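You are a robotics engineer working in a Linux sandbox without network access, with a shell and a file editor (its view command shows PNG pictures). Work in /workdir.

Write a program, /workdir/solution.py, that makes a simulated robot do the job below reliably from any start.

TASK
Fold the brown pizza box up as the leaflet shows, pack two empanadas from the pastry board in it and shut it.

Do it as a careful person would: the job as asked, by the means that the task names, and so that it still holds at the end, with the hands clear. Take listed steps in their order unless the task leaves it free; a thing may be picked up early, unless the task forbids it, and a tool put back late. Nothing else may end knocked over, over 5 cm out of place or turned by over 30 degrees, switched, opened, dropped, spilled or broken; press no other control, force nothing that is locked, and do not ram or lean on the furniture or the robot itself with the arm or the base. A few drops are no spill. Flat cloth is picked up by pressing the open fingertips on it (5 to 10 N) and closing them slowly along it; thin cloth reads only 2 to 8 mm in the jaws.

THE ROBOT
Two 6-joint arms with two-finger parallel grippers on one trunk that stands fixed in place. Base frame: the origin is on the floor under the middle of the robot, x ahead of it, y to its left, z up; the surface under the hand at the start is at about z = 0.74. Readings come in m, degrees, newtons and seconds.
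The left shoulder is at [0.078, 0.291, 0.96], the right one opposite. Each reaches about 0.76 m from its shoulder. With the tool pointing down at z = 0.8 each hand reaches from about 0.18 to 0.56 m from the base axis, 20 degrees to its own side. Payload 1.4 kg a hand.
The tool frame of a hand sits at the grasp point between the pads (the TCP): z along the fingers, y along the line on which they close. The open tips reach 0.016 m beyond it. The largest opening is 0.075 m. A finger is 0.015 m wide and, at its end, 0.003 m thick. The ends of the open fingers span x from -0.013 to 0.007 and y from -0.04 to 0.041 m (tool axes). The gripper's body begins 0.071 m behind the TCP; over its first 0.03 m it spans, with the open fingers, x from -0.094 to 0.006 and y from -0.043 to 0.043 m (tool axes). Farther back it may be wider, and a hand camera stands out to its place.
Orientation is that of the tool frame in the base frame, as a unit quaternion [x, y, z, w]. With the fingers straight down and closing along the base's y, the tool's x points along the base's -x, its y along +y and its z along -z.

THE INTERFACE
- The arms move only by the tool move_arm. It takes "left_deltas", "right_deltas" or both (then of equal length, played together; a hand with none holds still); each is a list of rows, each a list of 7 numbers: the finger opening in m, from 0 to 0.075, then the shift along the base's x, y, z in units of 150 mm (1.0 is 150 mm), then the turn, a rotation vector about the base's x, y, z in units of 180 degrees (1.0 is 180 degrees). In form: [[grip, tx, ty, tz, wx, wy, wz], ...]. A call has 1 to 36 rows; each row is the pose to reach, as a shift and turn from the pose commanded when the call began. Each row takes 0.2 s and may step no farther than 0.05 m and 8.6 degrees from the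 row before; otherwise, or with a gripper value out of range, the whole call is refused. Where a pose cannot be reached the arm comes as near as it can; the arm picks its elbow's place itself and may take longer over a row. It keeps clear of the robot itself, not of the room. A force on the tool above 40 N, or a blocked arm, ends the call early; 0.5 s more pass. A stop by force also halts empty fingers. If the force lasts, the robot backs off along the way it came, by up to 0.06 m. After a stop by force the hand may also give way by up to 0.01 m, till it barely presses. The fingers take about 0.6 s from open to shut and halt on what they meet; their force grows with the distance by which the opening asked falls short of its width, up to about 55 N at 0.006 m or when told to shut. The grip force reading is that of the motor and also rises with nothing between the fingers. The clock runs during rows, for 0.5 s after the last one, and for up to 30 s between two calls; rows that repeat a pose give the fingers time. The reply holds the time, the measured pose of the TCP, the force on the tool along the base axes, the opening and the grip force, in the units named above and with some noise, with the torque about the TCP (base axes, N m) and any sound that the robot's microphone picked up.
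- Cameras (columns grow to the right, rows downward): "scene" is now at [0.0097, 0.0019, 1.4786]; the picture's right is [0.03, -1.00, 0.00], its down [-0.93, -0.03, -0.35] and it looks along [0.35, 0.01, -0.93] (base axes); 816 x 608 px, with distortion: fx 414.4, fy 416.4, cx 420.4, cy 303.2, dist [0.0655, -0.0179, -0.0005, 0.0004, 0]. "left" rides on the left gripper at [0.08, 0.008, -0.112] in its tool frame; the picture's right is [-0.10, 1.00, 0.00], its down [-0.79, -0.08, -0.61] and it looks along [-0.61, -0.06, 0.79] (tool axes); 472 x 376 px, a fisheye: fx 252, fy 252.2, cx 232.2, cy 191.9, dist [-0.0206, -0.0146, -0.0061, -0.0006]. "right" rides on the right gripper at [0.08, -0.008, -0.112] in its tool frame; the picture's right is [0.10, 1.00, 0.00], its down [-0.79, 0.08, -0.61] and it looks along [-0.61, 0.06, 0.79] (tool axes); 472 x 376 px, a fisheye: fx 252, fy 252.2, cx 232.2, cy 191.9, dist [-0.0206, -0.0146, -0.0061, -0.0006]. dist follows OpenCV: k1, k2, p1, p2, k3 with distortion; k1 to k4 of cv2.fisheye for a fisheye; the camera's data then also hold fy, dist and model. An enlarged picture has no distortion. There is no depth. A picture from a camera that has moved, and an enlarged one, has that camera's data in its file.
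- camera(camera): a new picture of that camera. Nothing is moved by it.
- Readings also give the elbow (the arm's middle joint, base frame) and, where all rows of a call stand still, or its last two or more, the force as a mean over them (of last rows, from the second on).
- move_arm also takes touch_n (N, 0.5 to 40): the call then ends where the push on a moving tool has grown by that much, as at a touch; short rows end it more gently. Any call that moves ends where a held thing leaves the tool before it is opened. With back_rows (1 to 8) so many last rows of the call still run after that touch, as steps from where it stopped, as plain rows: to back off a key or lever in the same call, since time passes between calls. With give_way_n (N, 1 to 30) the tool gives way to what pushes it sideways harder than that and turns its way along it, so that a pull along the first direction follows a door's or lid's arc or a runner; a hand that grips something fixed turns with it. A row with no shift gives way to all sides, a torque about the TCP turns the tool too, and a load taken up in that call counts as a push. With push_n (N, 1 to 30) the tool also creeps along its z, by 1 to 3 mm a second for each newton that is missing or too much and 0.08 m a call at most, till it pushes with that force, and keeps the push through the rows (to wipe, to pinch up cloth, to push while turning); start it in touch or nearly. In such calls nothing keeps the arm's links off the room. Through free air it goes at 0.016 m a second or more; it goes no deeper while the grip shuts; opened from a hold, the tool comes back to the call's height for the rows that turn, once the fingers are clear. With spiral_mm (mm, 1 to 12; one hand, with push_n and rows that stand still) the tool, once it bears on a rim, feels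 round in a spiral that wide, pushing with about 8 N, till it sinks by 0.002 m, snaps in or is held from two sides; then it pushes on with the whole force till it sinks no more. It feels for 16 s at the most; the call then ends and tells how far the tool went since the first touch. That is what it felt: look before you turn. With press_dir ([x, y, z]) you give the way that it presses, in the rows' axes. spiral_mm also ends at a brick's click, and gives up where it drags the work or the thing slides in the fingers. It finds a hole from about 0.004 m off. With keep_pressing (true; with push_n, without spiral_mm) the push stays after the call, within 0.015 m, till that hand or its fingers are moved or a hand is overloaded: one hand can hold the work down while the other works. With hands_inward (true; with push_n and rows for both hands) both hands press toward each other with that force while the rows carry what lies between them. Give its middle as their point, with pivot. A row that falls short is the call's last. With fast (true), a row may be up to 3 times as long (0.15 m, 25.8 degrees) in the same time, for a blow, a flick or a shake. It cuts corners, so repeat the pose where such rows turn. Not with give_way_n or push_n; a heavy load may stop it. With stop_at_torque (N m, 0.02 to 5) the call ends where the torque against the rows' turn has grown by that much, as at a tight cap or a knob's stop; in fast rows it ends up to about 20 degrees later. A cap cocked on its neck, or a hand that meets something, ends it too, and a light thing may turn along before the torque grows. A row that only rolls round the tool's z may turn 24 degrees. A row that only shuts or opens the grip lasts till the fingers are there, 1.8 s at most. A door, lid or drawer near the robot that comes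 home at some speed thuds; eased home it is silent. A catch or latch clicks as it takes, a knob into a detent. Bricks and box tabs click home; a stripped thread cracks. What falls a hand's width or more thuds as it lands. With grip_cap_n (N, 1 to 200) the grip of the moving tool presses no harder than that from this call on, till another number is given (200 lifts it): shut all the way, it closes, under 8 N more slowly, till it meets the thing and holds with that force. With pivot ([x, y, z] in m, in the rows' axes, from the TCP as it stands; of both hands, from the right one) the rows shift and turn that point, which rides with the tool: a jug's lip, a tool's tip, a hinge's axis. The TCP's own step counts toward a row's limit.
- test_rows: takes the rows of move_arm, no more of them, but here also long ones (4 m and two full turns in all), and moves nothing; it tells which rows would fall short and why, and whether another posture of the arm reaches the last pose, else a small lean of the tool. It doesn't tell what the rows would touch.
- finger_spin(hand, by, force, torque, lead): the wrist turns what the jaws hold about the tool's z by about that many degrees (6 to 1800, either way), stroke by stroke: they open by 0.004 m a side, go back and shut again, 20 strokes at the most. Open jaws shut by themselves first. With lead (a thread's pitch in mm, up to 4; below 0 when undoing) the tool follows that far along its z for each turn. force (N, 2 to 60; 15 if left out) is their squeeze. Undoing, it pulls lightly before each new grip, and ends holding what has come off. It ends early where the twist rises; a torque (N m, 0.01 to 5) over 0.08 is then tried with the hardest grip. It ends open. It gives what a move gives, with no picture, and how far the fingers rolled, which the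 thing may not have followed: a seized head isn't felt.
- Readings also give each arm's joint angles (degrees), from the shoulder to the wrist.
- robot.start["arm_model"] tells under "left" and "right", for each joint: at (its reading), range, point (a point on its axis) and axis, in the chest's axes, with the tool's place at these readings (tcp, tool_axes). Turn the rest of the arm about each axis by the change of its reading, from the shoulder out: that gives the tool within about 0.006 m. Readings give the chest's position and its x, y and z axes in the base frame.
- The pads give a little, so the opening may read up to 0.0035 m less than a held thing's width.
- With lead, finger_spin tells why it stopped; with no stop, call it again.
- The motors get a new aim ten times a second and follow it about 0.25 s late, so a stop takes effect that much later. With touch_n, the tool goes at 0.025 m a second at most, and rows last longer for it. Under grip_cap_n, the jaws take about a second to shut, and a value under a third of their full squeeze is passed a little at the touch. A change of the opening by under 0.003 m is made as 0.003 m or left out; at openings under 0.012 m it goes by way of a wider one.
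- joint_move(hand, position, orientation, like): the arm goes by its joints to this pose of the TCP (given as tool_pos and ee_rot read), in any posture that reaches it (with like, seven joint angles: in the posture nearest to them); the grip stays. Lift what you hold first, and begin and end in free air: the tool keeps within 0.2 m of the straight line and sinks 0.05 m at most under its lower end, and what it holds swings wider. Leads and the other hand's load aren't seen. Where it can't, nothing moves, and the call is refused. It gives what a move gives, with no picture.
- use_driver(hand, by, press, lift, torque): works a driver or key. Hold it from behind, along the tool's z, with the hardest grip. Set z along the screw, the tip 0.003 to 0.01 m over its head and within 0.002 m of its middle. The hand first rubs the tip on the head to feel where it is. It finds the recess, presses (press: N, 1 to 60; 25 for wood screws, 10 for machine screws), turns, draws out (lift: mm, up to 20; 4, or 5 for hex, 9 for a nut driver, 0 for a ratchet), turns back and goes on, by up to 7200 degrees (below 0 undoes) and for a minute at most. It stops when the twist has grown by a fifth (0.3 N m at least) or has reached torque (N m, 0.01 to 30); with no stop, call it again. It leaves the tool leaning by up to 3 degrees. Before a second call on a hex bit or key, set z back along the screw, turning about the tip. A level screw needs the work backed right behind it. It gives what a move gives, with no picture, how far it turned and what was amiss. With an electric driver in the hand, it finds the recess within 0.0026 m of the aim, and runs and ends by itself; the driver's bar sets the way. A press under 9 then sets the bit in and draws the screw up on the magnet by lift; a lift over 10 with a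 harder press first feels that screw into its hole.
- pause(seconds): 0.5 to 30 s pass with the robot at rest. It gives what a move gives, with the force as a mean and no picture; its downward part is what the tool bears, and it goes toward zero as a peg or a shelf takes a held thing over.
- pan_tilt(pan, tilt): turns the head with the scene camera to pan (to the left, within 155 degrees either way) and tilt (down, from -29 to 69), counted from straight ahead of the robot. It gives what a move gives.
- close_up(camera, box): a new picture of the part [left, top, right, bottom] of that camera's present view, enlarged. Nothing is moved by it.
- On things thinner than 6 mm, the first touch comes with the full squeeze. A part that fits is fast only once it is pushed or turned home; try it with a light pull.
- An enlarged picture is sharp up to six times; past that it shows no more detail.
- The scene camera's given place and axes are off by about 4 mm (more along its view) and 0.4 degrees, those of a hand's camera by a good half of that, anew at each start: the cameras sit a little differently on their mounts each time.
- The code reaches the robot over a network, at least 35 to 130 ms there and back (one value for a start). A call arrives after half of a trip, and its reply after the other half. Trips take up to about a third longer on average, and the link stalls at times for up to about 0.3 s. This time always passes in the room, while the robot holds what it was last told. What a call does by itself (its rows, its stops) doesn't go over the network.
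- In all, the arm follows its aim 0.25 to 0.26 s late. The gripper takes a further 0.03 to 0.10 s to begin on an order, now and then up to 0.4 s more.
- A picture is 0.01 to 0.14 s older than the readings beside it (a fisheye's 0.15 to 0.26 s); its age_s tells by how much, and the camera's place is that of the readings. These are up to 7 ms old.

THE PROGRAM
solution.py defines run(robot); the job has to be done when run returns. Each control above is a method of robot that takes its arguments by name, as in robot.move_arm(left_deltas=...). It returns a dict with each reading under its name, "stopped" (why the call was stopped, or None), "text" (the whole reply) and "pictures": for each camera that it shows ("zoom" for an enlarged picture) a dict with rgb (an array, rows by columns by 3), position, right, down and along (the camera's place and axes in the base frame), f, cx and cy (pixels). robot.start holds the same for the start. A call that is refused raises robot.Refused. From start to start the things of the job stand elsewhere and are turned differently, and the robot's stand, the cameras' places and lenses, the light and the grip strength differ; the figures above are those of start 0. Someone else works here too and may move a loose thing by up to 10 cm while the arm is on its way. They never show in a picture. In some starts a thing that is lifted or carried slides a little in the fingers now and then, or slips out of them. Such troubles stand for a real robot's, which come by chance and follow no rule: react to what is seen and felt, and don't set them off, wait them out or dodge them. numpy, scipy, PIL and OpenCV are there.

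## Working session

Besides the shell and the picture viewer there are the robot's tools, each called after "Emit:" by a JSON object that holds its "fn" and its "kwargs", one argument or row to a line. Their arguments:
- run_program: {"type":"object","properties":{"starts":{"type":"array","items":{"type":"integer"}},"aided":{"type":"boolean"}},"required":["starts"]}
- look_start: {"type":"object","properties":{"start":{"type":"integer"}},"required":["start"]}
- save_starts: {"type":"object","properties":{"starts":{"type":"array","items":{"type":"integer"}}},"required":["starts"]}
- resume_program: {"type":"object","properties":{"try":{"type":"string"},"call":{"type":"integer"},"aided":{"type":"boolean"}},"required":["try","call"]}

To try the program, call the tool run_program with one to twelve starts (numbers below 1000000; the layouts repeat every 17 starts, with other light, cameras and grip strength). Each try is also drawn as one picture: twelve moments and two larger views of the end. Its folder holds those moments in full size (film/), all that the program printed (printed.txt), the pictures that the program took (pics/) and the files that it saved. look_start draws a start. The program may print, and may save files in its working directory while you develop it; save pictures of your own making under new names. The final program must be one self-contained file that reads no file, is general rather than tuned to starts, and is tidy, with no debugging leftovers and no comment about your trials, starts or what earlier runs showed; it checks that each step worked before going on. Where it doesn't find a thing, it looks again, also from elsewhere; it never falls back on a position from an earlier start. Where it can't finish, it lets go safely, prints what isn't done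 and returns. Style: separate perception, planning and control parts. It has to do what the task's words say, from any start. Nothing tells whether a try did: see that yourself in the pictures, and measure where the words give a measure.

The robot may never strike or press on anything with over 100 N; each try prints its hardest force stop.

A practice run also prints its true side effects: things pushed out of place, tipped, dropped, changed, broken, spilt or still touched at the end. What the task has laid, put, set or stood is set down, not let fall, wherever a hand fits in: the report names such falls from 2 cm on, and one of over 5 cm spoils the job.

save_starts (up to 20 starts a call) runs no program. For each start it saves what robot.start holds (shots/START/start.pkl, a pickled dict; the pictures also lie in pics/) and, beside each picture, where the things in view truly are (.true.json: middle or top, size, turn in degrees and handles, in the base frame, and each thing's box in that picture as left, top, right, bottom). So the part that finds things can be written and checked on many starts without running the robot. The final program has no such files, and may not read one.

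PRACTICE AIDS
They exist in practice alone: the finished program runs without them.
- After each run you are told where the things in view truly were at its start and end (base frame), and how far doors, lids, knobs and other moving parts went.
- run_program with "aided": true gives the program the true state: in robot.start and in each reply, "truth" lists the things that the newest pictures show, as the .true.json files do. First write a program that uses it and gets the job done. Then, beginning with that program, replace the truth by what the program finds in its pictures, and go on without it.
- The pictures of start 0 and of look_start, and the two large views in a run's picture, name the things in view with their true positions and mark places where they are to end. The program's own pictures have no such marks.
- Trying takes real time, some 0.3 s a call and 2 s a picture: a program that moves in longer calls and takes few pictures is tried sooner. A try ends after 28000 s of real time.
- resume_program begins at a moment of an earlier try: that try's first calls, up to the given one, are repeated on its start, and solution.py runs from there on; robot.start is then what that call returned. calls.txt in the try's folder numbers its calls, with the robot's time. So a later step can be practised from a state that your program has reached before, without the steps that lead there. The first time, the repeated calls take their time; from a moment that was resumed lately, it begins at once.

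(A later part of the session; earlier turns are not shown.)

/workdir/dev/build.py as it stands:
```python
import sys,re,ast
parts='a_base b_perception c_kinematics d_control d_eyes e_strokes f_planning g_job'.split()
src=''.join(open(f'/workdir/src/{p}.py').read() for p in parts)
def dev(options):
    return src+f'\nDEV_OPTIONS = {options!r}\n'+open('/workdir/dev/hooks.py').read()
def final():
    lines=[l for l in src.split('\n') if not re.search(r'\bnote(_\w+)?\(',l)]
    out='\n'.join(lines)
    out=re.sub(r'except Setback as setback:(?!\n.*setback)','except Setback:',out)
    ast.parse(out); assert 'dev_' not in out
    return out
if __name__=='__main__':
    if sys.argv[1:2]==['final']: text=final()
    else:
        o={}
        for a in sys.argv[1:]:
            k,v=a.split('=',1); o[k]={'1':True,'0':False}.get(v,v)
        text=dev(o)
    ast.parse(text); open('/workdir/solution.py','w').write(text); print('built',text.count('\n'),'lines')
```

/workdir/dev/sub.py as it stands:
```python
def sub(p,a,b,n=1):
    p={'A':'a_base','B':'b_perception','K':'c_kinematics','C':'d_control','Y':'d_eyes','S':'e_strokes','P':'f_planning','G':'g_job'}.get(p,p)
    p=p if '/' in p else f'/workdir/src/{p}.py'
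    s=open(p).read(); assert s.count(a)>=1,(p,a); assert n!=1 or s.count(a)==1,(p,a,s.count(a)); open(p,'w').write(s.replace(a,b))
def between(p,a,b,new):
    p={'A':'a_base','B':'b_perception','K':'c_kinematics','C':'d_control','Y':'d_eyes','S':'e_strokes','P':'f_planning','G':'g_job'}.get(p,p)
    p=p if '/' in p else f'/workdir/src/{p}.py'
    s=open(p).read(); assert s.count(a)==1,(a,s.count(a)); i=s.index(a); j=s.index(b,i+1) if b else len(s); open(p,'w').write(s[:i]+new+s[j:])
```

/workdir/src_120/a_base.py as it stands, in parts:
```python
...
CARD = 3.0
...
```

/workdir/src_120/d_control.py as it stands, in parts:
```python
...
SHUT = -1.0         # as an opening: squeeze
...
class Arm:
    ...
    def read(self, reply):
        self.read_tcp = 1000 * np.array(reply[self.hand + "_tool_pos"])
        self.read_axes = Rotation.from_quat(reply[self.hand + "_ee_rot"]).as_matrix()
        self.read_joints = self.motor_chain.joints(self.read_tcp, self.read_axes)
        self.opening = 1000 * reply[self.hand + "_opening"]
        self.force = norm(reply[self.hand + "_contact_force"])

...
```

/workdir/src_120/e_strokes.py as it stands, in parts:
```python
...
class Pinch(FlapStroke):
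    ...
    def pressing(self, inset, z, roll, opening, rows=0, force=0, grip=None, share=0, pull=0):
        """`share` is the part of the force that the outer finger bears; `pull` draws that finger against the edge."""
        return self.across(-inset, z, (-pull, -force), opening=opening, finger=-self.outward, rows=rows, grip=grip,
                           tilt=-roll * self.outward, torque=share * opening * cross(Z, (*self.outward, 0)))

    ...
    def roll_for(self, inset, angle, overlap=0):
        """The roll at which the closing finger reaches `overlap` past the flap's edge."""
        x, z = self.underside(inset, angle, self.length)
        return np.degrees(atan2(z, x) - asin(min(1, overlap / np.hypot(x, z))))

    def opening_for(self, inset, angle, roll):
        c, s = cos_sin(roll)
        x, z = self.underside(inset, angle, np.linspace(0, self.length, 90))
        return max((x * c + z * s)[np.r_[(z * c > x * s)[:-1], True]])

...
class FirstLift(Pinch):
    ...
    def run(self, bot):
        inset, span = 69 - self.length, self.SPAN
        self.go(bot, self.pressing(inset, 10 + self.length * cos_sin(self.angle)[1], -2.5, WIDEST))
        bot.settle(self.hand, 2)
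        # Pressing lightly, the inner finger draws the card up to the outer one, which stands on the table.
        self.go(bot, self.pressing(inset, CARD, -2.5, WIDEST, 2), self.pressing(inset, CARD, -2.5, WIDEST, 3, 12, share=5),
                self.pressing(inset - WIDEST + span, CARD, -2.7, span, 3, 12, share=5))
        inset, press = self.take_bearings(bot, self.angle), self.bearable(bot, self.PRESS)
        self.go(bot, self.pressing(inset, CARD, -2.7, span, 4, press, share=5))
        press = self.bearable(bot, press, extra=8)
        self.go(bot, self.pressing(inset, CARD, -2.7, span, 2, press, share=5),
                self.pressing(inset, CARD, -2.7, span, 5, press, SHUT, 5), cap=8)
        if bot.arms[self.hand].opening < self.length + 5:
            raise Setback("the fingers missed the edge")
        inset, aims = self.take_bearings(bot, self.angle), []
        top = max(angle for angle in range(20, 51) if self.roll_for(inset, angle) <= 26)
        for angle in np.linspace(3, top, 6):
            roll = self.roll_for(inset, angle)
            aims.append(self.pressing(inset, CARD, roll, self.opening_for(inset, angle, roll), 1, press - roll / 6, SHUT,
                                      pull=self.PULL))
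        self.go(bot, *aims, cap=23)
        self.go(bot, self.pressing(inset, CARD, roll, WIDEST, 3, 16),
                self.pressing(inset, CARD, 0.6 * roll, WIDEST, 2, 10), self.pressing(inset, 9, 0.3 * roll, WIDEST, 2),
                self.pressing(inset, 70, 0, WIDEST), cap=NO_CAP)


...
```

```bash
cd /workdir && sed -n '/^class LidPush/,$p' src/e_strokes.py; sed -n '/^class ShutLid/,/^def make_steps/p' src/g_job.py; grep -n "^97[2-8] " runs/122_start160/calls.txt | cut -c1-400; grep -h "STOP" runs/1[012]*/log.txt | grep -v "held thing" | wc -l; grep -h "SETBACK.*stopped in" runs/1[012]*/log.txt | sed 's/^[0-9]* [0-9]*s //' | cut -c1-90 | sort | uniq -c
```

```text
class LidPush(Stroke):
    """The shut fingers lead the lid over by its edge, hold it ajar close to its crease, and press it home.

    Its `swing` is the lid's angle to the table: 0 flat open, 180 shut.
    """

    touches = ("lid", "flap")
    AJAR, NEAR, OVERLAP = 156, 55, 26

    def on(self, swing, along=None, force=(0, 0), rows=0, off=0, up=0):
        first = self.box.swing
        wall = np.interp(swing, (first, max(first + 20, 90)), (self.box.angles["back wall"], 90))
        lid, finger = np.array([cos_sin(swing), cos_sin(max(swing, 90 - self.lean[1]))])
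        v, z = ((HALF_V, CARD / 2 + up) + WALL * np.array(cos_sin(wall)) + 3 * np.array(cos_sin(swing - 90))
                + (along * lid if along else LID_LENGTH * lid - self.OVERLAP * finger)
                + off * np.array(cos_sin(max(swing - 90, 0))))
        return self.at((0, v, z), force=(0, *force), rows=rows, folds={"back wall": wall, "lid": swing - wall})

    def holding(self, swing, press, against=0, rows=3):
        return self.on(swing, self.NEAR, (-0.5 - against, -press), rows)

    def keys(self):
        first = self.box.swing
        return [self.on(first, off=30, up=45), self.on(first, off=22), self.on(max(first, 90), force=(-1, 0)),
                self.on(152, force=(-1, -2)), self.holding(self.AJAR, 3, 2), self.holding(180, 16, 2)]

    def run(self, bot, tuck):
        if self.box.swing < 168:
            self.lead_over(bot)
            tuck.push_in(bot, self, self.hold_ajar(bot))
        else:
            self.go(bot, self.holding(self.AJAR, 0, rows=0))
        self.go(bot, self.holding(178, 12, 1, 4), self.holding(180, 16, 2, 4), self.holding(180, 16, 2))
        self.go(bot, self.holding(180, 0, rows=4), self.holding(170, 0), self.on(170, self.NEAR, up=50))

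    def lead_over(self, bot):
        first = self.box.swing
        self.go(bot, self.on(first, off=22))
        self.go(bot, *(self.on(swing, force=(-0.9, -np.interp(swing, (90, 125), (0, 1.3))), rows=2 + (swing > 90))
                       for swing in np.arange(first, 130, 12)), self.on(max(first, 130), force=(-0.9, -1.3), rows=2))
        for press in (1.3, 3, 5):
            self.go(bot, self.on(150, force=(-0.9, -press), rows=7))
            if self.where(bot)[2] < 118:
                return
        raise WingCaught("a wing is caught on a side")

    def hold_ajar(self, bot):
        """Returns the press that holds the lid there."""
        press, height = 1.5, WALL + 1.5 * CARD + self.NEAR * cos_sin(self.AJAR)[1]
        self.go(bot, self.holding(self.AJAR, press, -1, 10))
        for _ in range(2):
            press = np.clip(press + 0.4 * (self.where(bot)[2] - height), -2, 5)
            self.go(bot, self.holding(self.AJAR, press))
        return press


class Tuck(Stroke):
    """The shut fingers stand before the box, so that it cannot slide; then they guide the lid's flap in."""

    touches = (*FrontWall.touches, "flap")

    def on(self, v, z, force=0, rows=0, back=0):
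        return self.at((0, v, z), force=(0, force, 0), rows=rows, tilt=(0, -back))

    def hover(self):
        return self.on(-110, 85, back=15)

    def keys(self):
        return [*[self.on(-82, 32, back=15)] * 4, self.on(-58, 54, 4), self.on(-62, 64, 3.3)]

    def run(self, bot):
        self.go(bot, self.on(-98, 34, back=15), self.on(-82, 32, back=15))
        bot.settle(self.hand, 1)

    def push_in(self, bot, lid, press):
        def both(v, z, force, swing, press):
            bot.move({self.hand: [self.on(v + slid(), z, force, 4)], lid.hand: [lid.holding(swing, press, 0.55 * force, 4)]})
            note_move(bot, self)
            note_move(bot, lid)

        def slid():
            return max(0, lid.where(bot)[1] - anchor)

        anchor = lid.where(bot)[1]
        edge = self.box.folded({"back wall": 90, "lid": lid.AJAR - 90}).corners()["flap"][2]
        top = max(self.box.local(edge)[2] - 20, 54)
        self.go(bot, self.on(-94, 40, back=15), self.on(-97, top))
        bot.settle(self.hand, 1)
        note_tuck(self)
        for v, share, force in ((-80, 0.1, 0.8), (-68, 0.6, 2), (-58, 1, 3), (-58, 1, 4), (-58, 1, 5)):
            if force <= 3 or self.where(bot)[1] - slid() < -62:
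                both(v, top + share * (54 - top), force, lid.AJAR, press + share)
        # The flap drags the fingers down. They are kept just inside the wall till its edge has passed, then drawn out.
        z = 54
        for height, force, swing, press in ((43, 3.3, 160, 3), (44, 3.3, 165, 5), (45, 3.3, 170, 8), (46, 3.3, 173, 11),
                                            (47, 3.3, 175, 13), (50, 4, 175, 13), (50, 5.5, 175, 13), (50, 7, 175, 13)):
            z = min(z + np.clip(height - self.where(bot)[2], -9, 6), 80)
            both(-62, z, force, swing, press)
            if swing >= 170 and self.where(bot)[2] > 50:
                break
        self.go(bot, self.on(-76, 72, rows=4), self.on(-110, 75))
class ShutLid(Step):
    what, tries, headroom = "shut the lid", 6, 210
    result, watch = {"back wall": 89, "lid": 91, "flap": 87}, {"back wall": (15, 93), "lid": (0, 95)}

    def outcomes(self, box):
        """The lid is open as it was, sprung back, lying on its flap, or shut."""
        wide = {"back wall": (15, 65), "lid": (0, 95)}
        return [Outcome({"flap": 50}, wide), Outcome({"back wall": 50, "lid": 45, "flap": 50}, wide),
                Outcome({"back wall": 85, "lid": 70, "flap": 50}, {"back wall": (65, 93), "lid": (55, 95)}),
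                Outcome(self.result, {"back wall": (85, 93), "lid": (88, 95)}, credit=1000)]

    def done(self, job):
        return job.box.angles["back wall"] > 82 and job.box.swing > 176

    def teams(self, box):
        return [([LidPush("left", box, *stance) for stance in stances((180, 150, 210), (0, -12, 12), (32, 24, 40))],
                 [Tuck("right", box, *stance) for stance in stances((180,), (0, -12, -24), (-15, -21))])]

    def choose(self, job):
        if isinstance(self.upset, WingCaught):
            for side, sign in SIDES.items():
                self.bend_in(job, side, sign)
        return super().choose(job)

    def bend_in(self, job, side, sign):
        nips = [SetWing("left", job.box, *stance, side=side) for stance in stances((90,), (-8 * sign,), (0, -10, 10))]
        for nip in job.planner.choose([(nips,)]) or ():
            job.bring(nip)
            nip.run(job.bot)
            job.park(height=self.headroom)
            job.look(self.outcomes(job.box))

    def perform(self, job, push, tuck):
        job.bring(tuck)
        tuck.run(job.bot)
        job.bring(push, tuck.box)
        push.run(job.bot, tuck)
        self.review(job, tuck)


def make_steps():
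972:972 1200.6 s move_arm
973:973 1200.7 s test_rows
974:974 1202.0 s move_arm
975:975 1202.1 s test_rows
976:976 1203.5 s move_arm
977:977 1203.5 s test_rows
978:978 1206.7 s move_arm
34
      1 SETBACK bend the lid's far wing up stopped in row 6 (left hand): the arm was blocked (hand
      1 SETBACK bend the lid's far wing up stopped in row 6 (left hand): the force on the tool pas
      1 SETBACK bend the lid's near wing up stopped in row 15 (left hand): the force on the tool p
      1 SETBACK fold the front wall over and click its tabs in stopped in row 2 (right hand): the 
      1 SETBACK raise the far side stopped in row 11 (right hand): the arm was blocked (hand on so
      2 SETBACK raise the far side stopped in row 6 (left hand): the force on the tool passed its 
      4 SETBACK raise the near side stopped in row 6 (left hand): the force on the tool passed its
      1 SETBACK raise the near side stopped in row 6 (right hand): the force on the tool passed it
      1 SETBACK shut the lid stopped in row 11 (left hand): the force on the tool passed its limit
      1 SETBACK shut the lid stopped in row 4 (left hand): the force on the tool passed its limit 
```

```bash
cd /workdir && cat > /tmp/p.py <<'EOF'
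exec(open('/workdir/dev/sub.py').read())
sub('S','''        for angle in np.linspace(3, top, 6):
            roll = self.roll_for(inset, angle)
            aims.append(self.pressing(inset, CARD, roll, self.opening_for(inset, angle, roll), 1, press - roll / 6, SHUT,
                                      pull=self.PULL))
''','''        for angle, force in zip(np.linspace(3, top, 6), np.linspace(press, min(press, self.PRESS) - 5, 6)):
            roll = self.roll_for(inset, angle)
            aims.append(self.pressing(inset, CARD, roll, self.opening_for(inset, angle, roll), 1, force, SHUT, pull=self.PULL))
''')
sub('S','extra=8)','extra=6)')
EOF
python3 /tmp/p.py && cp -r src src_123 && python3 dev/build.py truth=0
```

```text
built 3054 lines
```

Emit:
{"fn": "run_program", "kwargs": {
  "starts": [165,166,167,168,169,187,171,172,174,175,176,177],
  "aided": true
}}

```text
start 165: the program ran to its end; ended at 1189 s after 945 calls; force stops 0; side effects: none; picture: runs/123_start165/film.png
truly, at the start (base frame, m): brown pizza box middle [0.333, 0.183, 0.741], turned -6.0 degrees; empanada middle [0.339, -0.156, 0.769], turned 23.0 degrees; brown pizza box inside top [0.333, 0.185, 0.743], turned -6.0 degrees; empanada middle [0.386, -0.237, 0.769], turned 35.0 degrees; brown pizza box front wall middle [0.324, 0.086, 0.741], turned to -0.0 degrees (shut 90.0, open 0.0); brown pizza box wall top middle [0.321, 0.061, 0.741], turned to -0.0 degrees (shut 90.0, open 0.0); brown pizza box left front ear middle [0.221, 0.093, 0.741], turned to -0.0 degrees (shut 90.0, open 0.0); brown pizza box inner wall middle [0.319, 0.036, 0.741], turned to 0.0 degrees (shut 90.0, open 0.0); brown pizza box left side middle [0.23, 0.193, 0.741], turned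 to 0.0 degrees (shut 90.0, open 0.0); brown pizza box right front ear middle [0.426, 0.074, 0.741], turned to -0.0 degrees (shut 90.0, open 0.0); brown pizza box right side middle [0.436, 0.173, 0.741], turned to 0.0 degrees (shut 90.0, open 0.0); brown pizza box back wall middle [0.343, 0.281, 0.741], turned to -0.0 degrees (shut 90.0, open 0.0); brown pizza box left back ear middle [0.24, 0.29, 0.741], turned to 0.0 degrees (shut 90.0, open 0.0); pastry board middle [0.363, -0.196, 0.747], turned 30.0 degrees; brown pizza box right back ear middle [0.445, 0.271, 0.741], turned to 0.0 degrees (shut 90.0, open 0.0); brown pizza box lid middle [0.352, 0.374, 0.741], turned to 0.0 degrees (shut 90.0, open 0.0)
truly, at the end (base frame, m): brown pizza box middle [0.384, 0.095, 0.741], turned 3.0 degrees; brown pizza box inside top [0.384, 0.097, 0.743], turned 3.0 degrees; new sieve middle [0.36, -0.46, 0.786], turned -90.0 degrees; ring nut middle [0.26, -0.49, 0.75], turned 180.0 degrees; rusty sieve middle [0.47, -0.38, 0.786], turned -90.0 degrees; pastry board middle [0.363, -0.196, 0.747], turned 30.0 degrees; brown pizza box left back ear middle [0.324, 0.166, 0.763], turned to 89.3 degrees (shut 90.0, open 0.0); brown pizza box back wall middle [0.381, 0.173, 0.763], turned to 87.4 degrees (shut 90.0, open 0.0); brown pizza box right back ear middle [0.438, 0.171, 0.763], turned to 89.4 degrees (shut 90.0, open 0.0); brown pizza box left lid wing middle [0.307, 0.097, 0.765], turned to 90.2 degrees (shut 90.0, open 0.0); brown pizza box lid middle [0.384, 0.102, 0.781], turned to 95.2 degrees (shut 90.0, open 0.0); brown pizza box left side middle [0.303, 0.092, 0.763], turned to 89.6 degrees (shut 90.0, open 0.0); scrap tray middle [0.36, -0.8, 0.755], turned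 -90.0 degrees
truly, parts that move: brown pizza box front wall turns from 90 (shut) to 0 (open) degrees: -0 at the start, -0.1 to 91.4 on the way, 89.4 at the end; brown pizza box wall top turns from 90 (shut) to 0 (open) degrees: -0 at the start, -0 to 98.1 on the way, 82 at the end; brown pizza box left front ear turns from 90 (shut) to 0 (open) degrees: -0 at the start, -29.6 to 172 on the way, 89.5 at the end; brown pizza box inner wall turns from 90 (shut) to 0 (open) degrees: 0 at the start, 0 to 109.5 on the way, 97.1 at the end; brown pizza box left side turns from 90 (shut) to 0 (open) degrees: 0 at the start, 0 to 147.4 on the way, 89.6 at the end; brown pizza box right front ear turns from 90 (shut) to 0 (open) degrees: -0 at the start, -74 to 172 on the way, 89.6 at the end; brown pizza box right side turns from 90 (shut) to 0 (open) degrees: 0 at the start, 0 to 159.7 on the way, 90.2 at the end; brown pizza box back wall turns from 90 (shut) to 0 (open) degrees: -0 at the start, -0.1 to 90.6 on the way, 87.4 at the end

start 166: the program ran to its end; ended at 1245 s after 1032 calls; force stops 2, the hardest at 40 N; side effects: none; picture: runs/123_start166/film.png
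truly, at the start (base frame, m): brown pizza box middle [0.474, 0.149, 0.741], turned 20.0 degrees; empanada middle [0.456, -0.146, 0.769], turned -73.0 degrees; brown pizza box inside top [0.473, 0.15, 0.743], turned 20.0 degrees; empanada middle [0.372, -0.183, 0.769], turned -61.0 degrees; brown pizza box left back ear middle [0.344, 0.206, 0.741], turned to 0.0 degrees (shut 90.0, open 0.0); pastry board middle [0.414, -0.164, 0.747], turned -66.0 degrees; brown pizza box left side middle [0.377, 0.114, 0.741], turned to 0.0 degrees (shut 90.0, open 0.0); brown pizza box back wall middle [0.441, 0.241, 0.741], turned to -0.0 degrees (shut 90.0, open 0.0); brown pizza box left lid wing middle [0.321, 0.3, 0.741], turned to 0.0 degrees (shut 90.0, open 0.0); brown pizza box lid middle [0.41, 0.329, 0.741], turned to 0.0 degrees (shut 90.0, open 0.0); brown pizza box left front ear middle [0.41, 0.02, 0.741], turned to -0.0 degrees (shut 90.0, open 0.0); brown pizza box front wall middle [0.507, 0.056, 0.741], turned to -0.0 degrees (shut 90.0, open 0.0); brown pizza box right back ear middle [0.538, 0.275, 0.741], turned to 0.0 degrees (shut 90.0, open 0.0); brown pizza box right side middle [0.571, 0.183, 0.741], turned to 0.0 degrees (shut 90.0, open 0.0); brown pizza box wall top middle [0.515, 0.033, 0.741], turned to -0.0 degrees (shut 90.0, open 0.0); new sieve middle [0.46, -0.41, 0.786], turned -90.0 degrees
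truly, at the end (base frame, m): brown pizza box middle [0.387, 0.072, 0.741], turned -9.0 degrees; brown pizza box inside top [0.388, 0.074, 0.743], turned -9.0 degrees; ring nut middle [0.36, -0.44, 0.75], turned 180.0 degrees; new sieve middle [0.46, -0.41, 0.786], turned -90.0 degrees; rusty sieve middle [0.57, -0.33, 0.786], turned -90.0 degrees; brown pizza box left back ear middle [0.342, 0.153, 0.763], turned to 89.3 degrees (shut 90.0, open 0.0); pastry board middle [0.414, -0.164, 0.747], turned -66.0 degrees; brown pizza box back wall middle [0.399, 0.149, 0.763], turned to 87.2 degrees (shut 90.0, open 0.0); brown pizza box left lid wing middle [0.312, 0.089, 0.765], turned to 89.5 degrees (shut 90.0, open 0.0); scrap tray middle [0.46, -0.75, 0.755], turned -90.0 degrees; brown pizza box right back ear middle [0.455, 0.136, 0.763], turned to 89.3 degrees (shut 90.0, open 0.0); brown pizza box left side middle [0.307, 0.084, 0.763], turned to 90.0 degrees (shut 90.0, open 0.0); brown pizza box lid middle [0.388, 0.079, 0.781], turned to 95.4 degrees (shut 90.0, open 0.0)
truly, parts that move: brown pizza box left back ear turns from 90 (shut) to 0 (open) degrees: 0 at the start, -74.7 to 172 on the way, 89.3 at the end; brown pizza box left side turns from 90 (shut) to 0 (open) degrees: 0 at the start, 0 to 160 on the way, 90 at the end; brown pizza box back wall turns from 90 (shut) to 0 (open) degrees: -0 at the start, -0.5 to 90.6 on the way, 87.2 at the end; brown pizza box left lid wing turns from 90 (shut) to 0 (open) degrees: 0 at the start, 0 to 172 on the way, 89.5 at the end; brown pizza box lid turns from 90 (shut) to 0 (open) degrees: 0 at the start, -1 to 95.4 on the way, 95.4 at the end; brown pizza box left front ear turns from 90 (shut) to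 0 (open) degrees: -0 at the start, -74.7 to 172 on the way, 89.5 at the end; brown pizza box front wall turns from 90 (shut) to 0 (open) degrees: -0 at the start, -0.1 to 91.2 on the way, 89.3 at the end; brown pizza box right back ear turns from 90 (shut) to 0 (open) degrees: 0 at the start, -44.8 to 172 on the way, 89.3 at the end

start 167: the program ran to its end; ended at 1549 s after 1160 calls; force stops 0; side effects: none; picture: runs/123_start167/film.png
truly, at the start (base frame, m): brown pizza box middle [0.478, 0.168, 0.741], turned -5.0 degrees; empanada middle [0.427, -0.139, 0.769], turned 91.0 degrees; brown pizza box inside top [0.478, 0.17, 0.743], turned -5.0 degrees; empanada middle [0.519, -0.126, 0.769], turned 103.0 degrees; ring nut middle [0.41, -0.49, 0.75], turned 180.0 degrees; brown pizza box left lid wing middle [0.403, 0.37, 0.741], turned to 0.0 degrees (shut 90.0, open 0.0); new sieve middle [0.51, -0.46, 0.786], turned -90.0 degrees; brown pizza box left back ear middle [0.384, 0.275, 0.741], turned to 0.0 degrees (shut 90.0, open 0.0); brown pizza box lid flap middle [0.503, 0.447, 0.741], turned to 0.0 degrees (shut 90.0, open 0.0); brown pizza box lid middle [0.495, 0.359, 0.741], turned to 0.0 degrees (shut 90.0, open 0.0); brown pizza box back wall middle [0.487, 0.266, 0.741], turned to -0.0 degrees (shut 90.0, open 0.0); brown pizza box left side middle [0.375, 0.178, 0.741], turned to 0.0 degrees (shut 90.0, open 0.0); rusty sieve middle [0.62, -0.38, 0.786], turned -90.0 degrees; brown pizza box right lid wing middle [0.588, 0.353, 0.741], turned to 0.0 degrees (shut 90.0, open 0.0); pastry board middle [0.473, -0.133, 0.747], turned 98.0 degrees
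truly, at the end (base frame, m): brown pizza box middle [0.455, 0.066, 0.741], turned -13.0 degrees; brown pizza box inside top [0.455, 0.067, 0.743], turned -13.0 degrees; ring nut middle [0.41, -0.49, 0.75], turned 180.0 degrees; new sieve middle [0.51, -0.46, 0.786], turned -90.0 degrees; brown pizza box left back ear middle [0.415, 0.15, 0.763], turned to 89.4 degrees (shut 90.0, open 0.0); rusty sieve middle [0.62, -0.38, 0.786], turned -90.0 degrees; brown pizza box back wall middle [0.472, 0.141, 0.763], turned to 87.3 degrees (shut 90.0, open 0.0); brown pizza box left lid wing middle [0.381, 0.088, 0.765], turned to 91.2 degrees (shut 90.0, open 0.0); brown pizza box left side middle [0.375, 0.084, 0.763], turned to 90.6 degrees (shut 90.0, open 0.0); pastry board middle [0.473, -0.133, 0.747], turned 98.0 degrees
truly, parts that move: brown pizza box left lid wing turns from 90 (shut) to 0 (open) degrees: 0 at the start, 0 to 172 on the way, 91.2 at the end; brown pizza box left back ear turns from 90 (shut) to 0 (open) degrees: 0 at the start, -75.8 to 172 on the way, 89.4 at the end; brown pizza box lid flap turns from 90 (shut) to 0 (open) degrees: 0 at the start, 0 to 109.4 on the way, 84.2 at the end; brown pizza box lid turns from 90 (shut) to 0 (open) degrees: 0 at the start, -2.2 to 95.4 on the way, 95.4 at the end; brown pizza box back wall turns from 90 (shut) to 0 (open) degrees: -0 at the start, -0.8 to 90.6 on the way, 87.3 at the end; brown pizza box left side turns from 90 (shut) to 0 (open) degrees: 0 at the start, 0 to 160.1 on the way, 90.6 at the end; brown pizza box right lid wing turns from 90 (shut) to 0 (open) degrees: 0 at the start, 0 to 172 on the way, 91.6 at the end; brown pizza box right back ear turns from 90 (shut) to 0 (open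) degrees: 0 at the start, -75.2 to 172 on the way, 89.4 at the end

start 168: the program ran to its end; ended at 1215 s after 968 calls; force stops 0; side effects: none; picture: runs/123_start168/film.png
truly, at the start (base frame, m): brown pizza box middle [0.442, 0.24, 0.741], turned 3.0 degrees; empanada middle [0.508, -0.105, 0.769], turned -30.0 degrees; brown pizza box inside top [0.442, 0.241, 0.743], turned 3.0 degrees; empanada middle [0.562, -0.028, 0.769], turned -42.0 degrees; ring nut middle [0.36, -0.39, 0.75], turned 180.0 degrees; new sieve middle [0.46, -0.36, 0.786], turned -90.0 degrees; brown pizza box left front ear middle [0.344, 0.134, 0.741], turned to -0.0 degrees (shut 90.0, open 0.0); brown pizza box left side middle [0.339, 0.234, 0.741], turned to 0.0 degrees (shut 90.0, open 0.0); brown pizza box front wall middle [0.447, 0.141, 0.741], turned to -0.0 degrees (shut 90.0, open 0.0); brown pizza box left back ear middle [0.335, 0.332, 0.741], turned to 0.0 degrees (shut 90.0, open 0.0); brown pizza box wall top middle [0.448, 0.117, 0.741], turned to -0.0 degrees (shut 90.0, open 0.0); brown pizza box inner wall middle [0.45, 0.092, 0.741], turned to 0.0 degrees (shut 90.0, open 0.0); scrap tray middle [0.46, -0.7, 0.755], turned -90.0 degrees; rusty sieve middle [0.57, -0.28, 0.786], turned -90.0 degrees; brown pizza box back wall middle [0.437, 0.338, 0.741], turned to -0.0 degrees (shut 90.0, open 0.0); brown pizza box left lid wing middle [0.34, 0.429, 0.741], turned to 0.0 degrees (shut 90.0, open 0.0)
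truly, at the end (base frame, m): brown pizza box middle [0.381, 0.104, 0.741], turned -13.0 degrees; empanada middle [0.411, 0.103, 0.758], turned 74.0 degrees; brown pizza box inside top [0.382, 0.106, 0.743], turned -13.0 degrees; empanada middle [0.35, 0.116, 0.758], turned 80.0 degrees; ring nut middle [0.36, -0.39, 0.75], turned 180.0 degrees; new sieve middle [0.46, -0.36, 0.786], turned -90.0 degrees; brown pizza box left back ear middle [0.342, 0.189, 0.763], turned to 89.4 degrees (shut 90.0, open 0.0); brown pizza box back wall middle [0.399, 0.18, 0.763], turned to 87.2 degrees (shut 90.0, open 0.0); brown pizza box left lid wing middle [0.308, 0.126, 0.765], turned to 91.0 degrees (shut 90.0, open 0.0); brown pizza box left side middle [0.302, 0.122, 0.763], turned to 90.2 degrees (shut 90.0, open 0.0); scrap tray middle [0.46, -0.7, 0.755], turned -90.0 degrees; brown pizza box right back ear middle [0.453, 0.163, 0.763], turned to 89.4 degrees (shut 90.0, open 0.0); brown pizza box lid middle [0.383, 0.111, 0.781], turned to 95.4 degrees (shut 90.0, open 0.0); rusty sieve middle [0.57, -0.28, 0.786], turned -90.0 degrees
truly, parts that move: brown pizza box left front ear turns from 90 (shut) to 0 (open) degrees: -0 at the start, -75.2 to 167 on the way, 89.5 at the end; brown pizza box left side turns from 90 (shut) to 0 (open) degrees: 0 at the start, 0 to 160.1 on the way, 90.2 at the end; brown pizza box front wall turns from 90 (shut) to 0 (open) degrees: -0 at the start, -0.1 to 92 on the way, 89.3 at the end; brown pizza box left back ear turns from 90 (shut) to 0 (open) degrees: 0 at the start, -75.2 to 172 on the way, 89.4 at the end; brown pizza box wall top turns from 90 (shut) to 0 (open) degrees: -0 at the start, -0.1 to 98 on the way, 88.4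 at the end; brown pizza box inner wall turns from 90 (shut) to 0 (open) degrees: 0 at the start, 0 to 107.8 on the way, 90.8 at the end; brown pizza box back wall turns from 90 (shut) to 0 (open) degrees: -0 at the start, -0.1 to 90.6 on the way, 87.2 at the end; brown pizza box left lid wing turns from 90 (shut) to 0 (open) degrees: 0 at the start, 0 to 172 on the way, 91 at the end

start 169: the program ran to its end; ended at 1132 s after 925 calls; force stops 0; side effects: none; picture: runs/123_start169/film.png
truly, at the start (base frame, m): brown pizza box middle [0.387, 0.152, 0.741], turned -6.0 degrees; empanada middle [0.333, -0.188, 0.769], turned 117.0 degrees; brown pizza box inside top [0.387, 0.153, 0.743], turned -6.0 degrees; empanada middle [0.41, -0.136, 0.769], turned 129.0 degrees; new sieve middle [0.36, -0.46, 0.786], turned -90.0 degrees; ring nut middle [0.26, -0.49, 0.75], turned 180.0 degrees; brown pizza box left front ear middle [0.274, 0.063, 0.741], turned to -0.0 degrees (shut 90.0, open 0.0); brown pizza box left side middle [0.285, 0.163, 0.741], turned to 0.0 degrees (shut 90.0, open 0.0); brown pizza box front wall middle [0.377, 0.054, 0.741], turned to -0.0 degrees (shut 90.0, open 0.0); brown pizza box wall top middle [0.374, 0.029, 0.741], turned to -0.0 degrees (shut 90.0, open 0.0); brown pizza box inner wall middle [0.372, 0.005, 0.741], turned to 0.0 degrees (shut 90.0, open 0.0); brown pizza box left back ear middle [0.295, 0.26, 0.741], turned to 0.0 degrees (shut 90.0, open 0.0); rusty sieve middle [0.47, -0.38, 0.786], turned -90.0 degrees; brown pizza box back wall middle [0.398, 0.249, 0.741], turned to -0.0 degrees (shut 90.0, open 0.0); brown pizza box right front ear middle [0.479, 0.041, 0.741], turned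 to -0.0 degrees (shut 90.0, open 0.0); brown pizza box right side middle [0.49, 0.141, 0.741], turned to 0.0 degrees (shut 90.0, open 0.0)
truly, at the end (base frame, m): brown pizza box middle [0.404, 0.094, 0.741], turned 2.0 degrees; brown pizza box inside top [0.404, 0.095, 0.743], turned 2.0 degrees; new sieve middle [0.36, -0.46, 0.786], turned -90.0 degrees; ring nut middle [0.26, -0.49, 0.75], turned 180.0 degrees; rusty sieve middle [0.47, -0.38, 0.786], turned -90.0 degrees; brown pizza box left back ear middle [0.345, 0.165, 0.763], turned to 89.4 degrees (shut 90.0, open 0.0); pastry board middle [0.372, -0.162, 0.747], turned 124.0 degrees; brown pizza box back wall middle [0.402, 0.171, 0.763], turned to 87.2 degrees (shut 90.0, open 0.0); brown pizza box right back ear middle [0.459, 0.169, 0.763], turned to 89.5 degrees (shut 90.0, open 0.0); brown pizza box left lid wing middle [0.327, 0.096, 0.765], turned to 90.3 degrees (shut 90.0, open 0.0); brown pizza box left side middle [0.323, 0.091, 0.763], turned to 89.7 degrees (shut 90.0, open 0.0); brown pizza box lid middle [0.404, 0.101, 0.781], turned to 95.4 degrees (shut 90.0, open 0.0); scrap tray middle [0.36, -0.8, 0.755], turned -90.0 degrees
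truly, parts that move: brown pizza box left front ear turns from 90 (shut) to 0 (open) degrees: -0 at the start, -70 to 172 on the way, 89.5 at the end; brown pizza box left side turns from 90 (shut) to 0 (open) degrees: 0 at the start, 0 to 159.1 on the way, 89.7 at the end; brown pizza box front wall turns from 90 (shut) to 0 (open) degrees: -0 at the start, -0.1 to 93.5 on the way, 89.3 at the end; brown pizza box wall top turns from 90 (shut) to 0 (open) degrees: -0 at the start, -0.1 to 97.9 on the way, 84.8 at the end; brown pizza box inner wall turns from 90 (shut) to 0 (open) degrees: 0 at the start, 0 to 109.5 on the way, 94.2 at the end; brown pizza box left back ear turns from 90 (shut) to 0 (open) degrees: 0 at the start, -70 to 171.8 on the way, 89.4 at the end; brown pizza box back wall turns from 90 (shut) to 0 (open) degrees: -0 at the start, -0.1 to 90.6 on the way, 87.2 at the end; brown pizza box right front ear turns from 90 (shut) to 0 (open) degrees: -0 at the start, -32.6 to 171.4 on the way, 89.5 at the end

start 187: the program ran to its end; ended at 1550 s after 1110 calls; force stops 0; side effects: none; picture: runs/123_start187/film.png
truly, at the start (base frame, m): brown pizza box middle [0.261, 0.141, 0.741], turned -39.0 degrees; empanada middle [0.296, -0.126, 0.769], turned -121.0 degrees; brown pizza box inside top [0.262, 0.142, 0.743], turned -39.0 degrees; empanada middle [0.372, -0.18, 0.769], turned -133.0 degrees; pastry board middle [0.334, -0.153, 0.747], turned -126.0 degrees; rusty sieve middle [0.42, -0.33, 0.786], turned -90.0 degrees; brown pizza box right front ear middle [0.279, -0.002, 0.741], turned to -0.0 degrees (shut 90.0, open 0.0); brown pizza box front wall middle [0.2, 0.064, 0.741], turned to -0.0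 degrees (shut 90.0, open 0.0); brown pizza box right side middle [0.342, 0.076, 0.741], turned to 0.0 degrees (shut 90.0, open 0.0); brown pizza box wall top middle [0.184, 0.045, 0.741], turned to 0.0 degrees (shut 90.0, open 0.0); brown pizza box inner wall middle [0.169, 0.026, 0.741], turned to 0.0 degrees (shut 90.0, open 0.0); new sieve middle [0.31, -0.41, 0.786], turned -90.0 degrees; brown pizza box back wall middle [0.323, 0.217, 0.741], turned to -0.0 degrees (shut 90.0, open 0.0); brown pizza box left side middle [0.181, 0.205, 0.741], turned to 0.0 degrees (shut 90.0, open 0.0); brown pizza box left front ear middle [0.118, 0.127, 0.741], turned to -0.0 degrees (shut 90.0, open 0.0); brown pizza box right back ear middle [0.403, 0.152, 0.741], turned to 0.0 degrees (shut 90.0, open 0.0)
truly, at the end (base frame, m): brown pizza box middle [0.386, 0.091, 0.741], turned -7.0 degrees; brown pizza box inside top [0.386, 0.092, 0.743], turned -7.0 degrees; new sieve middle [0.31, -0.41, 0.786], turned -90.0 degrees; ring nut middle [0.21, -0.44, 0.75], turned 180.0 degrees; rusty sieve middle [0.42, -0.33, 0.786], turned -90.0 degrees; brown pizza box left back ear middle [0.338, 0.17, 0.763], turned to 89.4 degrees (shut 90.0, open 0.0); pastry board middle [0.334, -0.153, 0.747], turned -126.0 degrees; brown pizza box back wall middle [0.396, 0.168, 0.763], turned to 87.5 degrees (shut 90.0, open 0.0); scrap tray middle [0.31, -0.75, 0.755], turned -90.0 degrees; brown pizza box left lid wing middle [0.311, 0.105, 0.765], turned to 90.6 degrees (shut 90.0, open 0.0); brown pizza box left side middle [0.305, 0.101, 0.763], turned to 89.6 degrees (shut 90.0, open 0.0); brown pizza box right back ear middle [0.452, 0.156, 0.763], turned to 89.4 degrees (shut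 90.0, open 0.0); brown pizza box lid middle [0.387, 0.097, 0.781], turned to 95.1 degrees (shut 90.0, open 0.0); leaflet middle [0.658, -0.398, 0.873], turned -84.0 degrees
truly, parts that move: brown pizza box right front ear turns from 90 (shut) to 0 (open) degrees: -0 at the start, -49.9 to 168.4 on the way, 89.5 at the end; brown pizza box front wall turns from 90 (shut) to 0 (open) degrees: -0 at the start, -0.3 to 90.8 on the way, 89.3 at the end; brown pizza box right side turns from 90 (shut) to 0 (open) degrees: 0 at the start, 0 to 152.9 on the way, 89.9 at the end; brown pizza box wall top turns from 90 (shut) to 0 (open) degrees: 0 at the start, 0 to 97.7 on the way, 83.9 at the end; brown pizza box inner wall turns from 90 (shut) to 0 (open) degrees: 0 at the start, 0 to 109.5 on the way, 95.1 at the end; brown pizza box back wall turns from 90 (shut) to 0 (open) degrees: -0 at the start, -0.5 to 90.6 on the way, 87.5 at the end; brown pizza box left side turns from 90 (shut) to 0 (open) degrees: 0 at the start, 0 to 151.8 on the way, 89.6 at the end; brown pizza box left front ear turns from 90 (shut) to 0 (open) degrees: -0 at the start, -45.5 to 163 on the way, 89.5 at the end

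start 171: the program ran to its end; ended at 1202 s after 944 calls; force stops 0; side effects: none; picture: runs/123_start171/film.png
truly, at the start (base frame, m): brown pizza box middle [0.357, 0.154, 0.741], turned 29.0 degrees; empanada middle [0.447, -0.182, 0.769], turned 130.0 degrees; brown pizza box inside top [0.356, 0.156, 0.743], turned 29.0 degrees; empanada middle [0.511, -0.114, 0.769], turned 142.0 degrees; brown pizza box left side middle [0.267, 0.104, 0.741], turned to 0.0 degrees (shut 90.0, open 0.0); brown pizza box left back ear middle [0.22, 0.19, 0.741], turned to 0.0 degrees (shut 90.0, open 0.0); brown pizza box back wall middle [0.309, 0.24, 0.741], turned to -0.0 degrees (shut 90.0, open 0.0); brown pizza box left front ear middle [0.315, 0.017, 0.741], turned to -0.0 degrees (shut 90.0, open 0.0); brown pizza box front wall middle [0.404, 0.068, 0.741], turned to -0.0 degrees (shut 90.0, open 0.0); brown pizza box wall top middle [0.416, 0.046, 0.741], turned to -0.0 degrees (shut 90.0, open 0.0); new sieve middle [0.41, -0.46, 0.786], turned -90.0 degrees; ring nut middle [0.31, -0.49, 0.75], turned 180.0 degrees; brown pizza box right side middle [0.447, 0.204, 0.741], turned to 0.0 degrees (shut 90.0, open 0.0); brown pizza box inner wall middle [0.428, 0.025, 0.741], turned to 0.0 degrees (shut 90.0, open 0.0); brown pizza box right back ear middle [0.4, 0.289, 0.741], turned to 0.0 degrees (shut 90.0, open 0.0); brown pizza box right front ear middle [0.496, 0.116, 0.741], turned to -0.0 degrees (shut 90.0, open 0.0)
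truly, at the end (base frame, m): brown pizza box middle [0.397, 0.089, 0.741], turned 4.0 degrees; brown pizza box inside top [0.397, 0.091, 0.743], turned 4.0 degrees; ring nut middle [0.31, -0.49, 0.75], turned 180.0 degrees; new sieve middle [0.41, -0.46, 0.786], turned -90.0 degrees; rusty sieve middle [0.52, -0.38, 0.786], turned -90.0 degrees; brown pizza box left back ear middle [0.336, 0.159, 0.763], turned to 89.3 degrees (shut 90.0, open 0.0); brown pizza box back wall middle [0.392, 0.167, 0.763], turned to 87.2 degrees (shut 90.0, open 0.0); brown pizza box right back ear middle [0.45, 0.166, 0.763], turned to 89.3 degrees (shut 90.0, open 0.0); brown pizza box left lid wing middle [0.32, 0.089, 0.765], turned to 91.1 degrees (shut 90.0, open 0.0); brown pizza box lid middle [0.397, 0.096, 0.781], turned to 95.4 degrees (shut 90.0, open 0.0); brown pizza box left side middle [0.316, 0.084, 0.763], turned to 89.8 degrees (shut 90.0, open 0.0); pastry board middle [0.479, -0.148, 0.747], turned 137.0 degrees; scrap tray middle [0.41, -0.8, 0.755], turned -90.0 degrees
truly, parts that move: brown pizza box left side turns from 90 (shut) to 0 (open) degrees: 0 at the start, 0 to 159.9 on the way, 89.8 at the end; brown pizza box left back ear turns from 90 (shut) to 0 (open) degrees: 0 at the start, -74.6 to 172 on the way, 89.3 at the end; brown pizza box back wall turns from 90 (shut) to 0 (open) degrees: -0 at the start, -0.2 to 90.6 on the way, 87.2 at the end; brown pizza box left front ear turns from 90 (shut) to 0 (open) degrees: -0 at the start, -74.6 to 172 on the way, 89.5 at the end; brown pizza box front wall turns from 90 (shut) to 0 (open) degrees: -0 at the start, -0.1 to 91.2 on the way, 89.3 at the end; brown pizza box wall top turns from 90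 (shut) to 0 (open) degrees: -0 at the start, -0.1 to 98.4 on the way, 85.9 at the end; brown pizza box right side turns from 90 (shut) to 0 (open) degrees: 0 at the start, 0 to 151.7 on the way, 89.6 at the end; brown pizza box inner wall turns from 90 (shut) to 0 (open) degrees: 0 at the start, 0 to 108.8 on the way, 93.3 at the end

start 172: the program ran to its end; ended at 1176 s after 953 calls; force stops 0; side effects: none; picture: runs/123_start172/film.png
truly, at the start (base frame, m): brown pizza box middle [0.512, -0.047, 0.741], turned 29.0 degrees; empanada middle [0.444, -0.356, 0.769], turned -159.0 degrees; brown pizza box inside top [0.511, -0.045, 0.743], turned 29.0 degrees; empanada middle [0.401, -0.274, 0.769], turned -147.0 degrees; ring nut middle [0.36, -0.54, 0.75], turned 180.0 degrees; new sieve middle [0.46, -0.51, 0.786], turned -90.0 degrees; brown pizza box lid flap middle [0.375, 0.197, 0.741], turned to 0.0 degrees (shut 90.0, open 0.0); brown pizza box lid middle [0.418, 0.12, 0.741], turned to 0.0 degrees (shut 90.0, open 0.0); brown pizza box right lid wing middle [0.498, 0.168, 0.741], turned to 0.0 degrees (shut 90.0, open 0.0); brown pizza box left lid wing middle [0.336, 0.077, 0.741], turned to 0.0 degrees (shut 90.0, open 0.0); pastry board middle [0.423, -0.315, 0.747], turned -152.0 degrees; scrap tray middle [0.46, -0.85, 0.755], turned -90.0 degrees; rusty sieve middle [0.57, -0.43, 0.786], turned -90.0 degrees; brown pizza box back wall middle [0.464, 0.039, 0.741], turned to -0.0 degrees (shut 90.0, open 0.0); brown pizza box right back ear middle [0.554, 0.089, 0.741], turned to 0.0 degrees (shut 90.0, open 0.0)
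truly, at the end (base frame, m): brown pizza box middle [0.393, 0.078, 0.741], turned -7.0 degrees; brown pizza box inside top [0.393, 0.079, 0.743], turned -7.0 degrees; ring nut middle [0.36, -0.54, 0.75], turned 180.0 degrees; new sieve middle [0.46, -0.51, 0.786], turned -90.0 degrees; pastry board middle [0.423, -0.315, 0.747], turned -152.0 degrees; rusty sieve middle [0.57, -0.43, 0.786], turned -90.0 degrees; brown pizza box left back ear middle [0.345, 0.158, 0.763], turned to 89.3 degrees (shut 90.0, open 0.0); brown pizza box back wall middle [0.403, 0.155, 0.763], turned to 87.3 degrees (shut 90.0, open 0.0); brown pizza box left lid wing middle [0.317, 0.092, 0.765], turned to 90.8 degrees (shut 90.0, open 0.0); brown pizza box left side middle [0.312, 0.088, 0.763], turned to 89.6 degrees (shut 90.0, open 0.0); brown pizza box right back ear middle [0.459, 0.143, 0.763], turned to 89.3 degrees (shut 90.0, open 0.0); brown pizza box lid middle [0.394, 0.085, 0.781], turned to 95.4 degrees (shut 90.0, open 0.0)
truly, parts that move: brown pizza box lid flap turns from 90 (shut) to 0 (open) degrees: 0 at the start, 0 to 111.2 on the way, 83.9 at the end; brown pizza box lid turns from 90 (shut) to 0 (open) degrees: 0 at the start, -0.9 to 95.4 on the way, 95.4 at the end; brown pizza box right lid wing turns from 90 (shut) to 0 (open) degrees: 0 at the start, 0 to 172 on the way, 90.5 at the end; brown pizza box left lid wing turns from 90 (shut) to 0 (open) degrees: 0 at the start, 0 to 172 on the way, 90.8 at the end; brown pizza box back wall turns from 90 (shut) to 0 (open) degrees: -0 at the start, -0.5 to 90.6 on the way, 87.3 at the end; brown pizza box right back ear turns from 90 (shut) to 0 (open) degrees: 0 at the start, -46 to 170.4 on the way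, 89.3 at the end; brown pizza box left front ear turns from 90 (shut) to 0 (open) degrees: -0 at the start, -69.9 to 172 on the way, 89.5 at the end; brown pizza box left back ear turns from 90 (shut) to 0 (open) degrees: 0 at the start, -69.8 to 172 on the way, 89.3 at the end

start 174: the program ran to its end; ended at 1463 s after 1148 calls; force stops 1, the hardest at 40 N; side effects: none; picture: runs/123_start174/film.png
truly, at the start (base frame, m): brown pizza box middle [0.274, 0.017, 0.741], turned -13.0 degrees; empanada middle [0.252, -0.275, 0.769], turned -106.0 degrees; brown pizza box inside top [0.274, 0.019, 0.743], turned -13.0 degrees; empanada middle [0.339, -0.309, 0.769], turned -118.0 degrees; brown pizza box lid flap middle [0.335, 0.29, 0.741], turned to 0.0 degrees (shut 90.0, open 0.0); pastry board middle [0.295, -0.292, 0.747], turned -111.0 degrees; brown pizza box left lid wing middle [0.226, 0.227, 0.741], turned to 0.0 degrees (shut 90.0, open 0.0); brown pizza box lid middle [0.316, 0.204, 0.741], turned to 0.0 degrees (shut 90.0, open 0.0); brown pizza box inner wall middle [0.241, -0.127, 0.741], turned to 0.0 degrees (shut 90.0, open 0.0); brown pizza box right lid wing middle [0.408, 0.186, 0.741], turned to 0.0 degrees (shut 90.0, open 0.0); brown pizza box wall top middle [0.247, -0.103, 0.741], turned to -0.0 degrees (shut 90.0, open 0.0); rusty sieve middle [0.42, -0.48, 0.786], turned -90.0 degrees; brown pizza box right front ear middle [0.352, -0.103, 0.741], turned to -0.0 degrees (shut 90.0, open 0.0); brown pizza box front wall middle [0.252, -0.079, 0.741], turned to -0.0 degrees (shut 90.0, open 0.0); new sieve middle [0.31, -0.56, 0.786], turned -90.0 degrees; brown pizza box back wall middle [0.296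, 0.113, 0.741], turned to -0.0 degrees (shut 90.0, open 0.0)
truly, at the end (base frame, m): brown pizza box middle [0.403, 0.069, 0.741], turned -1.0 degrees; brown pizza box inside top [0.403, 0.071, 0.743], turned -1.0 degrees; new sieve middle [0.31, -0.56, 0.786], turned -90.0 degrees; rusty sieve middle [0.42, -0.48, 0.786], turned -90.0 degrees; ring nut middle [0.21, -0.59, 0.75], turned -180.0 degrees; pastry board middle [0.296, -0.292, 0.747], turned -111.0 degrees; brown pizza box left back ear middle [0.347, 0.143, 0.763], turned to 89.4 degrees (shut 90.0, open 0.0); brown pizza box back wall middle [0.404, 0.147, 0.763], turned to 87.6 degrees (shut 90.0, open 0.0); brown pizza box right back ear middle [0.461, 0.142, 0.763], turned to 89.4 degrees (shut 90.0, open 0.0); leaflet middle [0.659, -0.548, 0.873], turned -84.0 degrees; brown pizza box left lid wing middle [0.326, 0.075, 0.765], turned to 90.9 degrees (shut 90.0, open 0.0); brown pizza box left side middle [0.321, 0.07, 0.763], turned to 89.6 degrees (shut 90.0, open 0.0); brown pizza box lid middle [0.403, 0.076, 0.781], turned to 95.0 degrees (shut 90.0, open 0.0)
truly, parts that move: brown pizza box lid flap turns from 90 (shut) to 0 (open) degrees: 0 at the start, 0 to 109.7 on the way, 84.6 at the end; brown pizza box left lid wing turns from 90 (shut) to 0 (open) degrees: 0 at the start, 0 to 172 on the way, 90.9 at the end; brown pizza box lid turns from 90 (shut) to 0 (open) degrees: 0 at the start, -0.2 to 95 on the way, 95 at the end; brown pizza box inner wall turns from 90 (shut) to 0 (open) degrees: 0 at the start, 0 to 109.2 on the way, 95.5 at the end; brown pizza box right lid wing turns from 90 (shut) to 0 (open) degrees: 0 at the start, 0 to 172 on the way, 90.2 at the end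; brown pizza box wall top turns from 90 (shut) to 0 (open) degrees: -0 at the start, -0.1 to 98.2 on the way, 83.5 at the end; brown pizza box right front ear turns from 90 (shut) to 0 (open) degrees: -0 at the start, -42.3 to 170.9 on the way, 89.5 at the end; brown pizza box front wall turns from 90 (shut) to 0 (open) degrees: -0 at the start, -0.1 to 90.7 on the way, 89.4 at the end

start 175: the program ran to its end; ended at 1378 s after 1091 calls; force stops 0; side effects: none; picture: runs/123_start175/film.png
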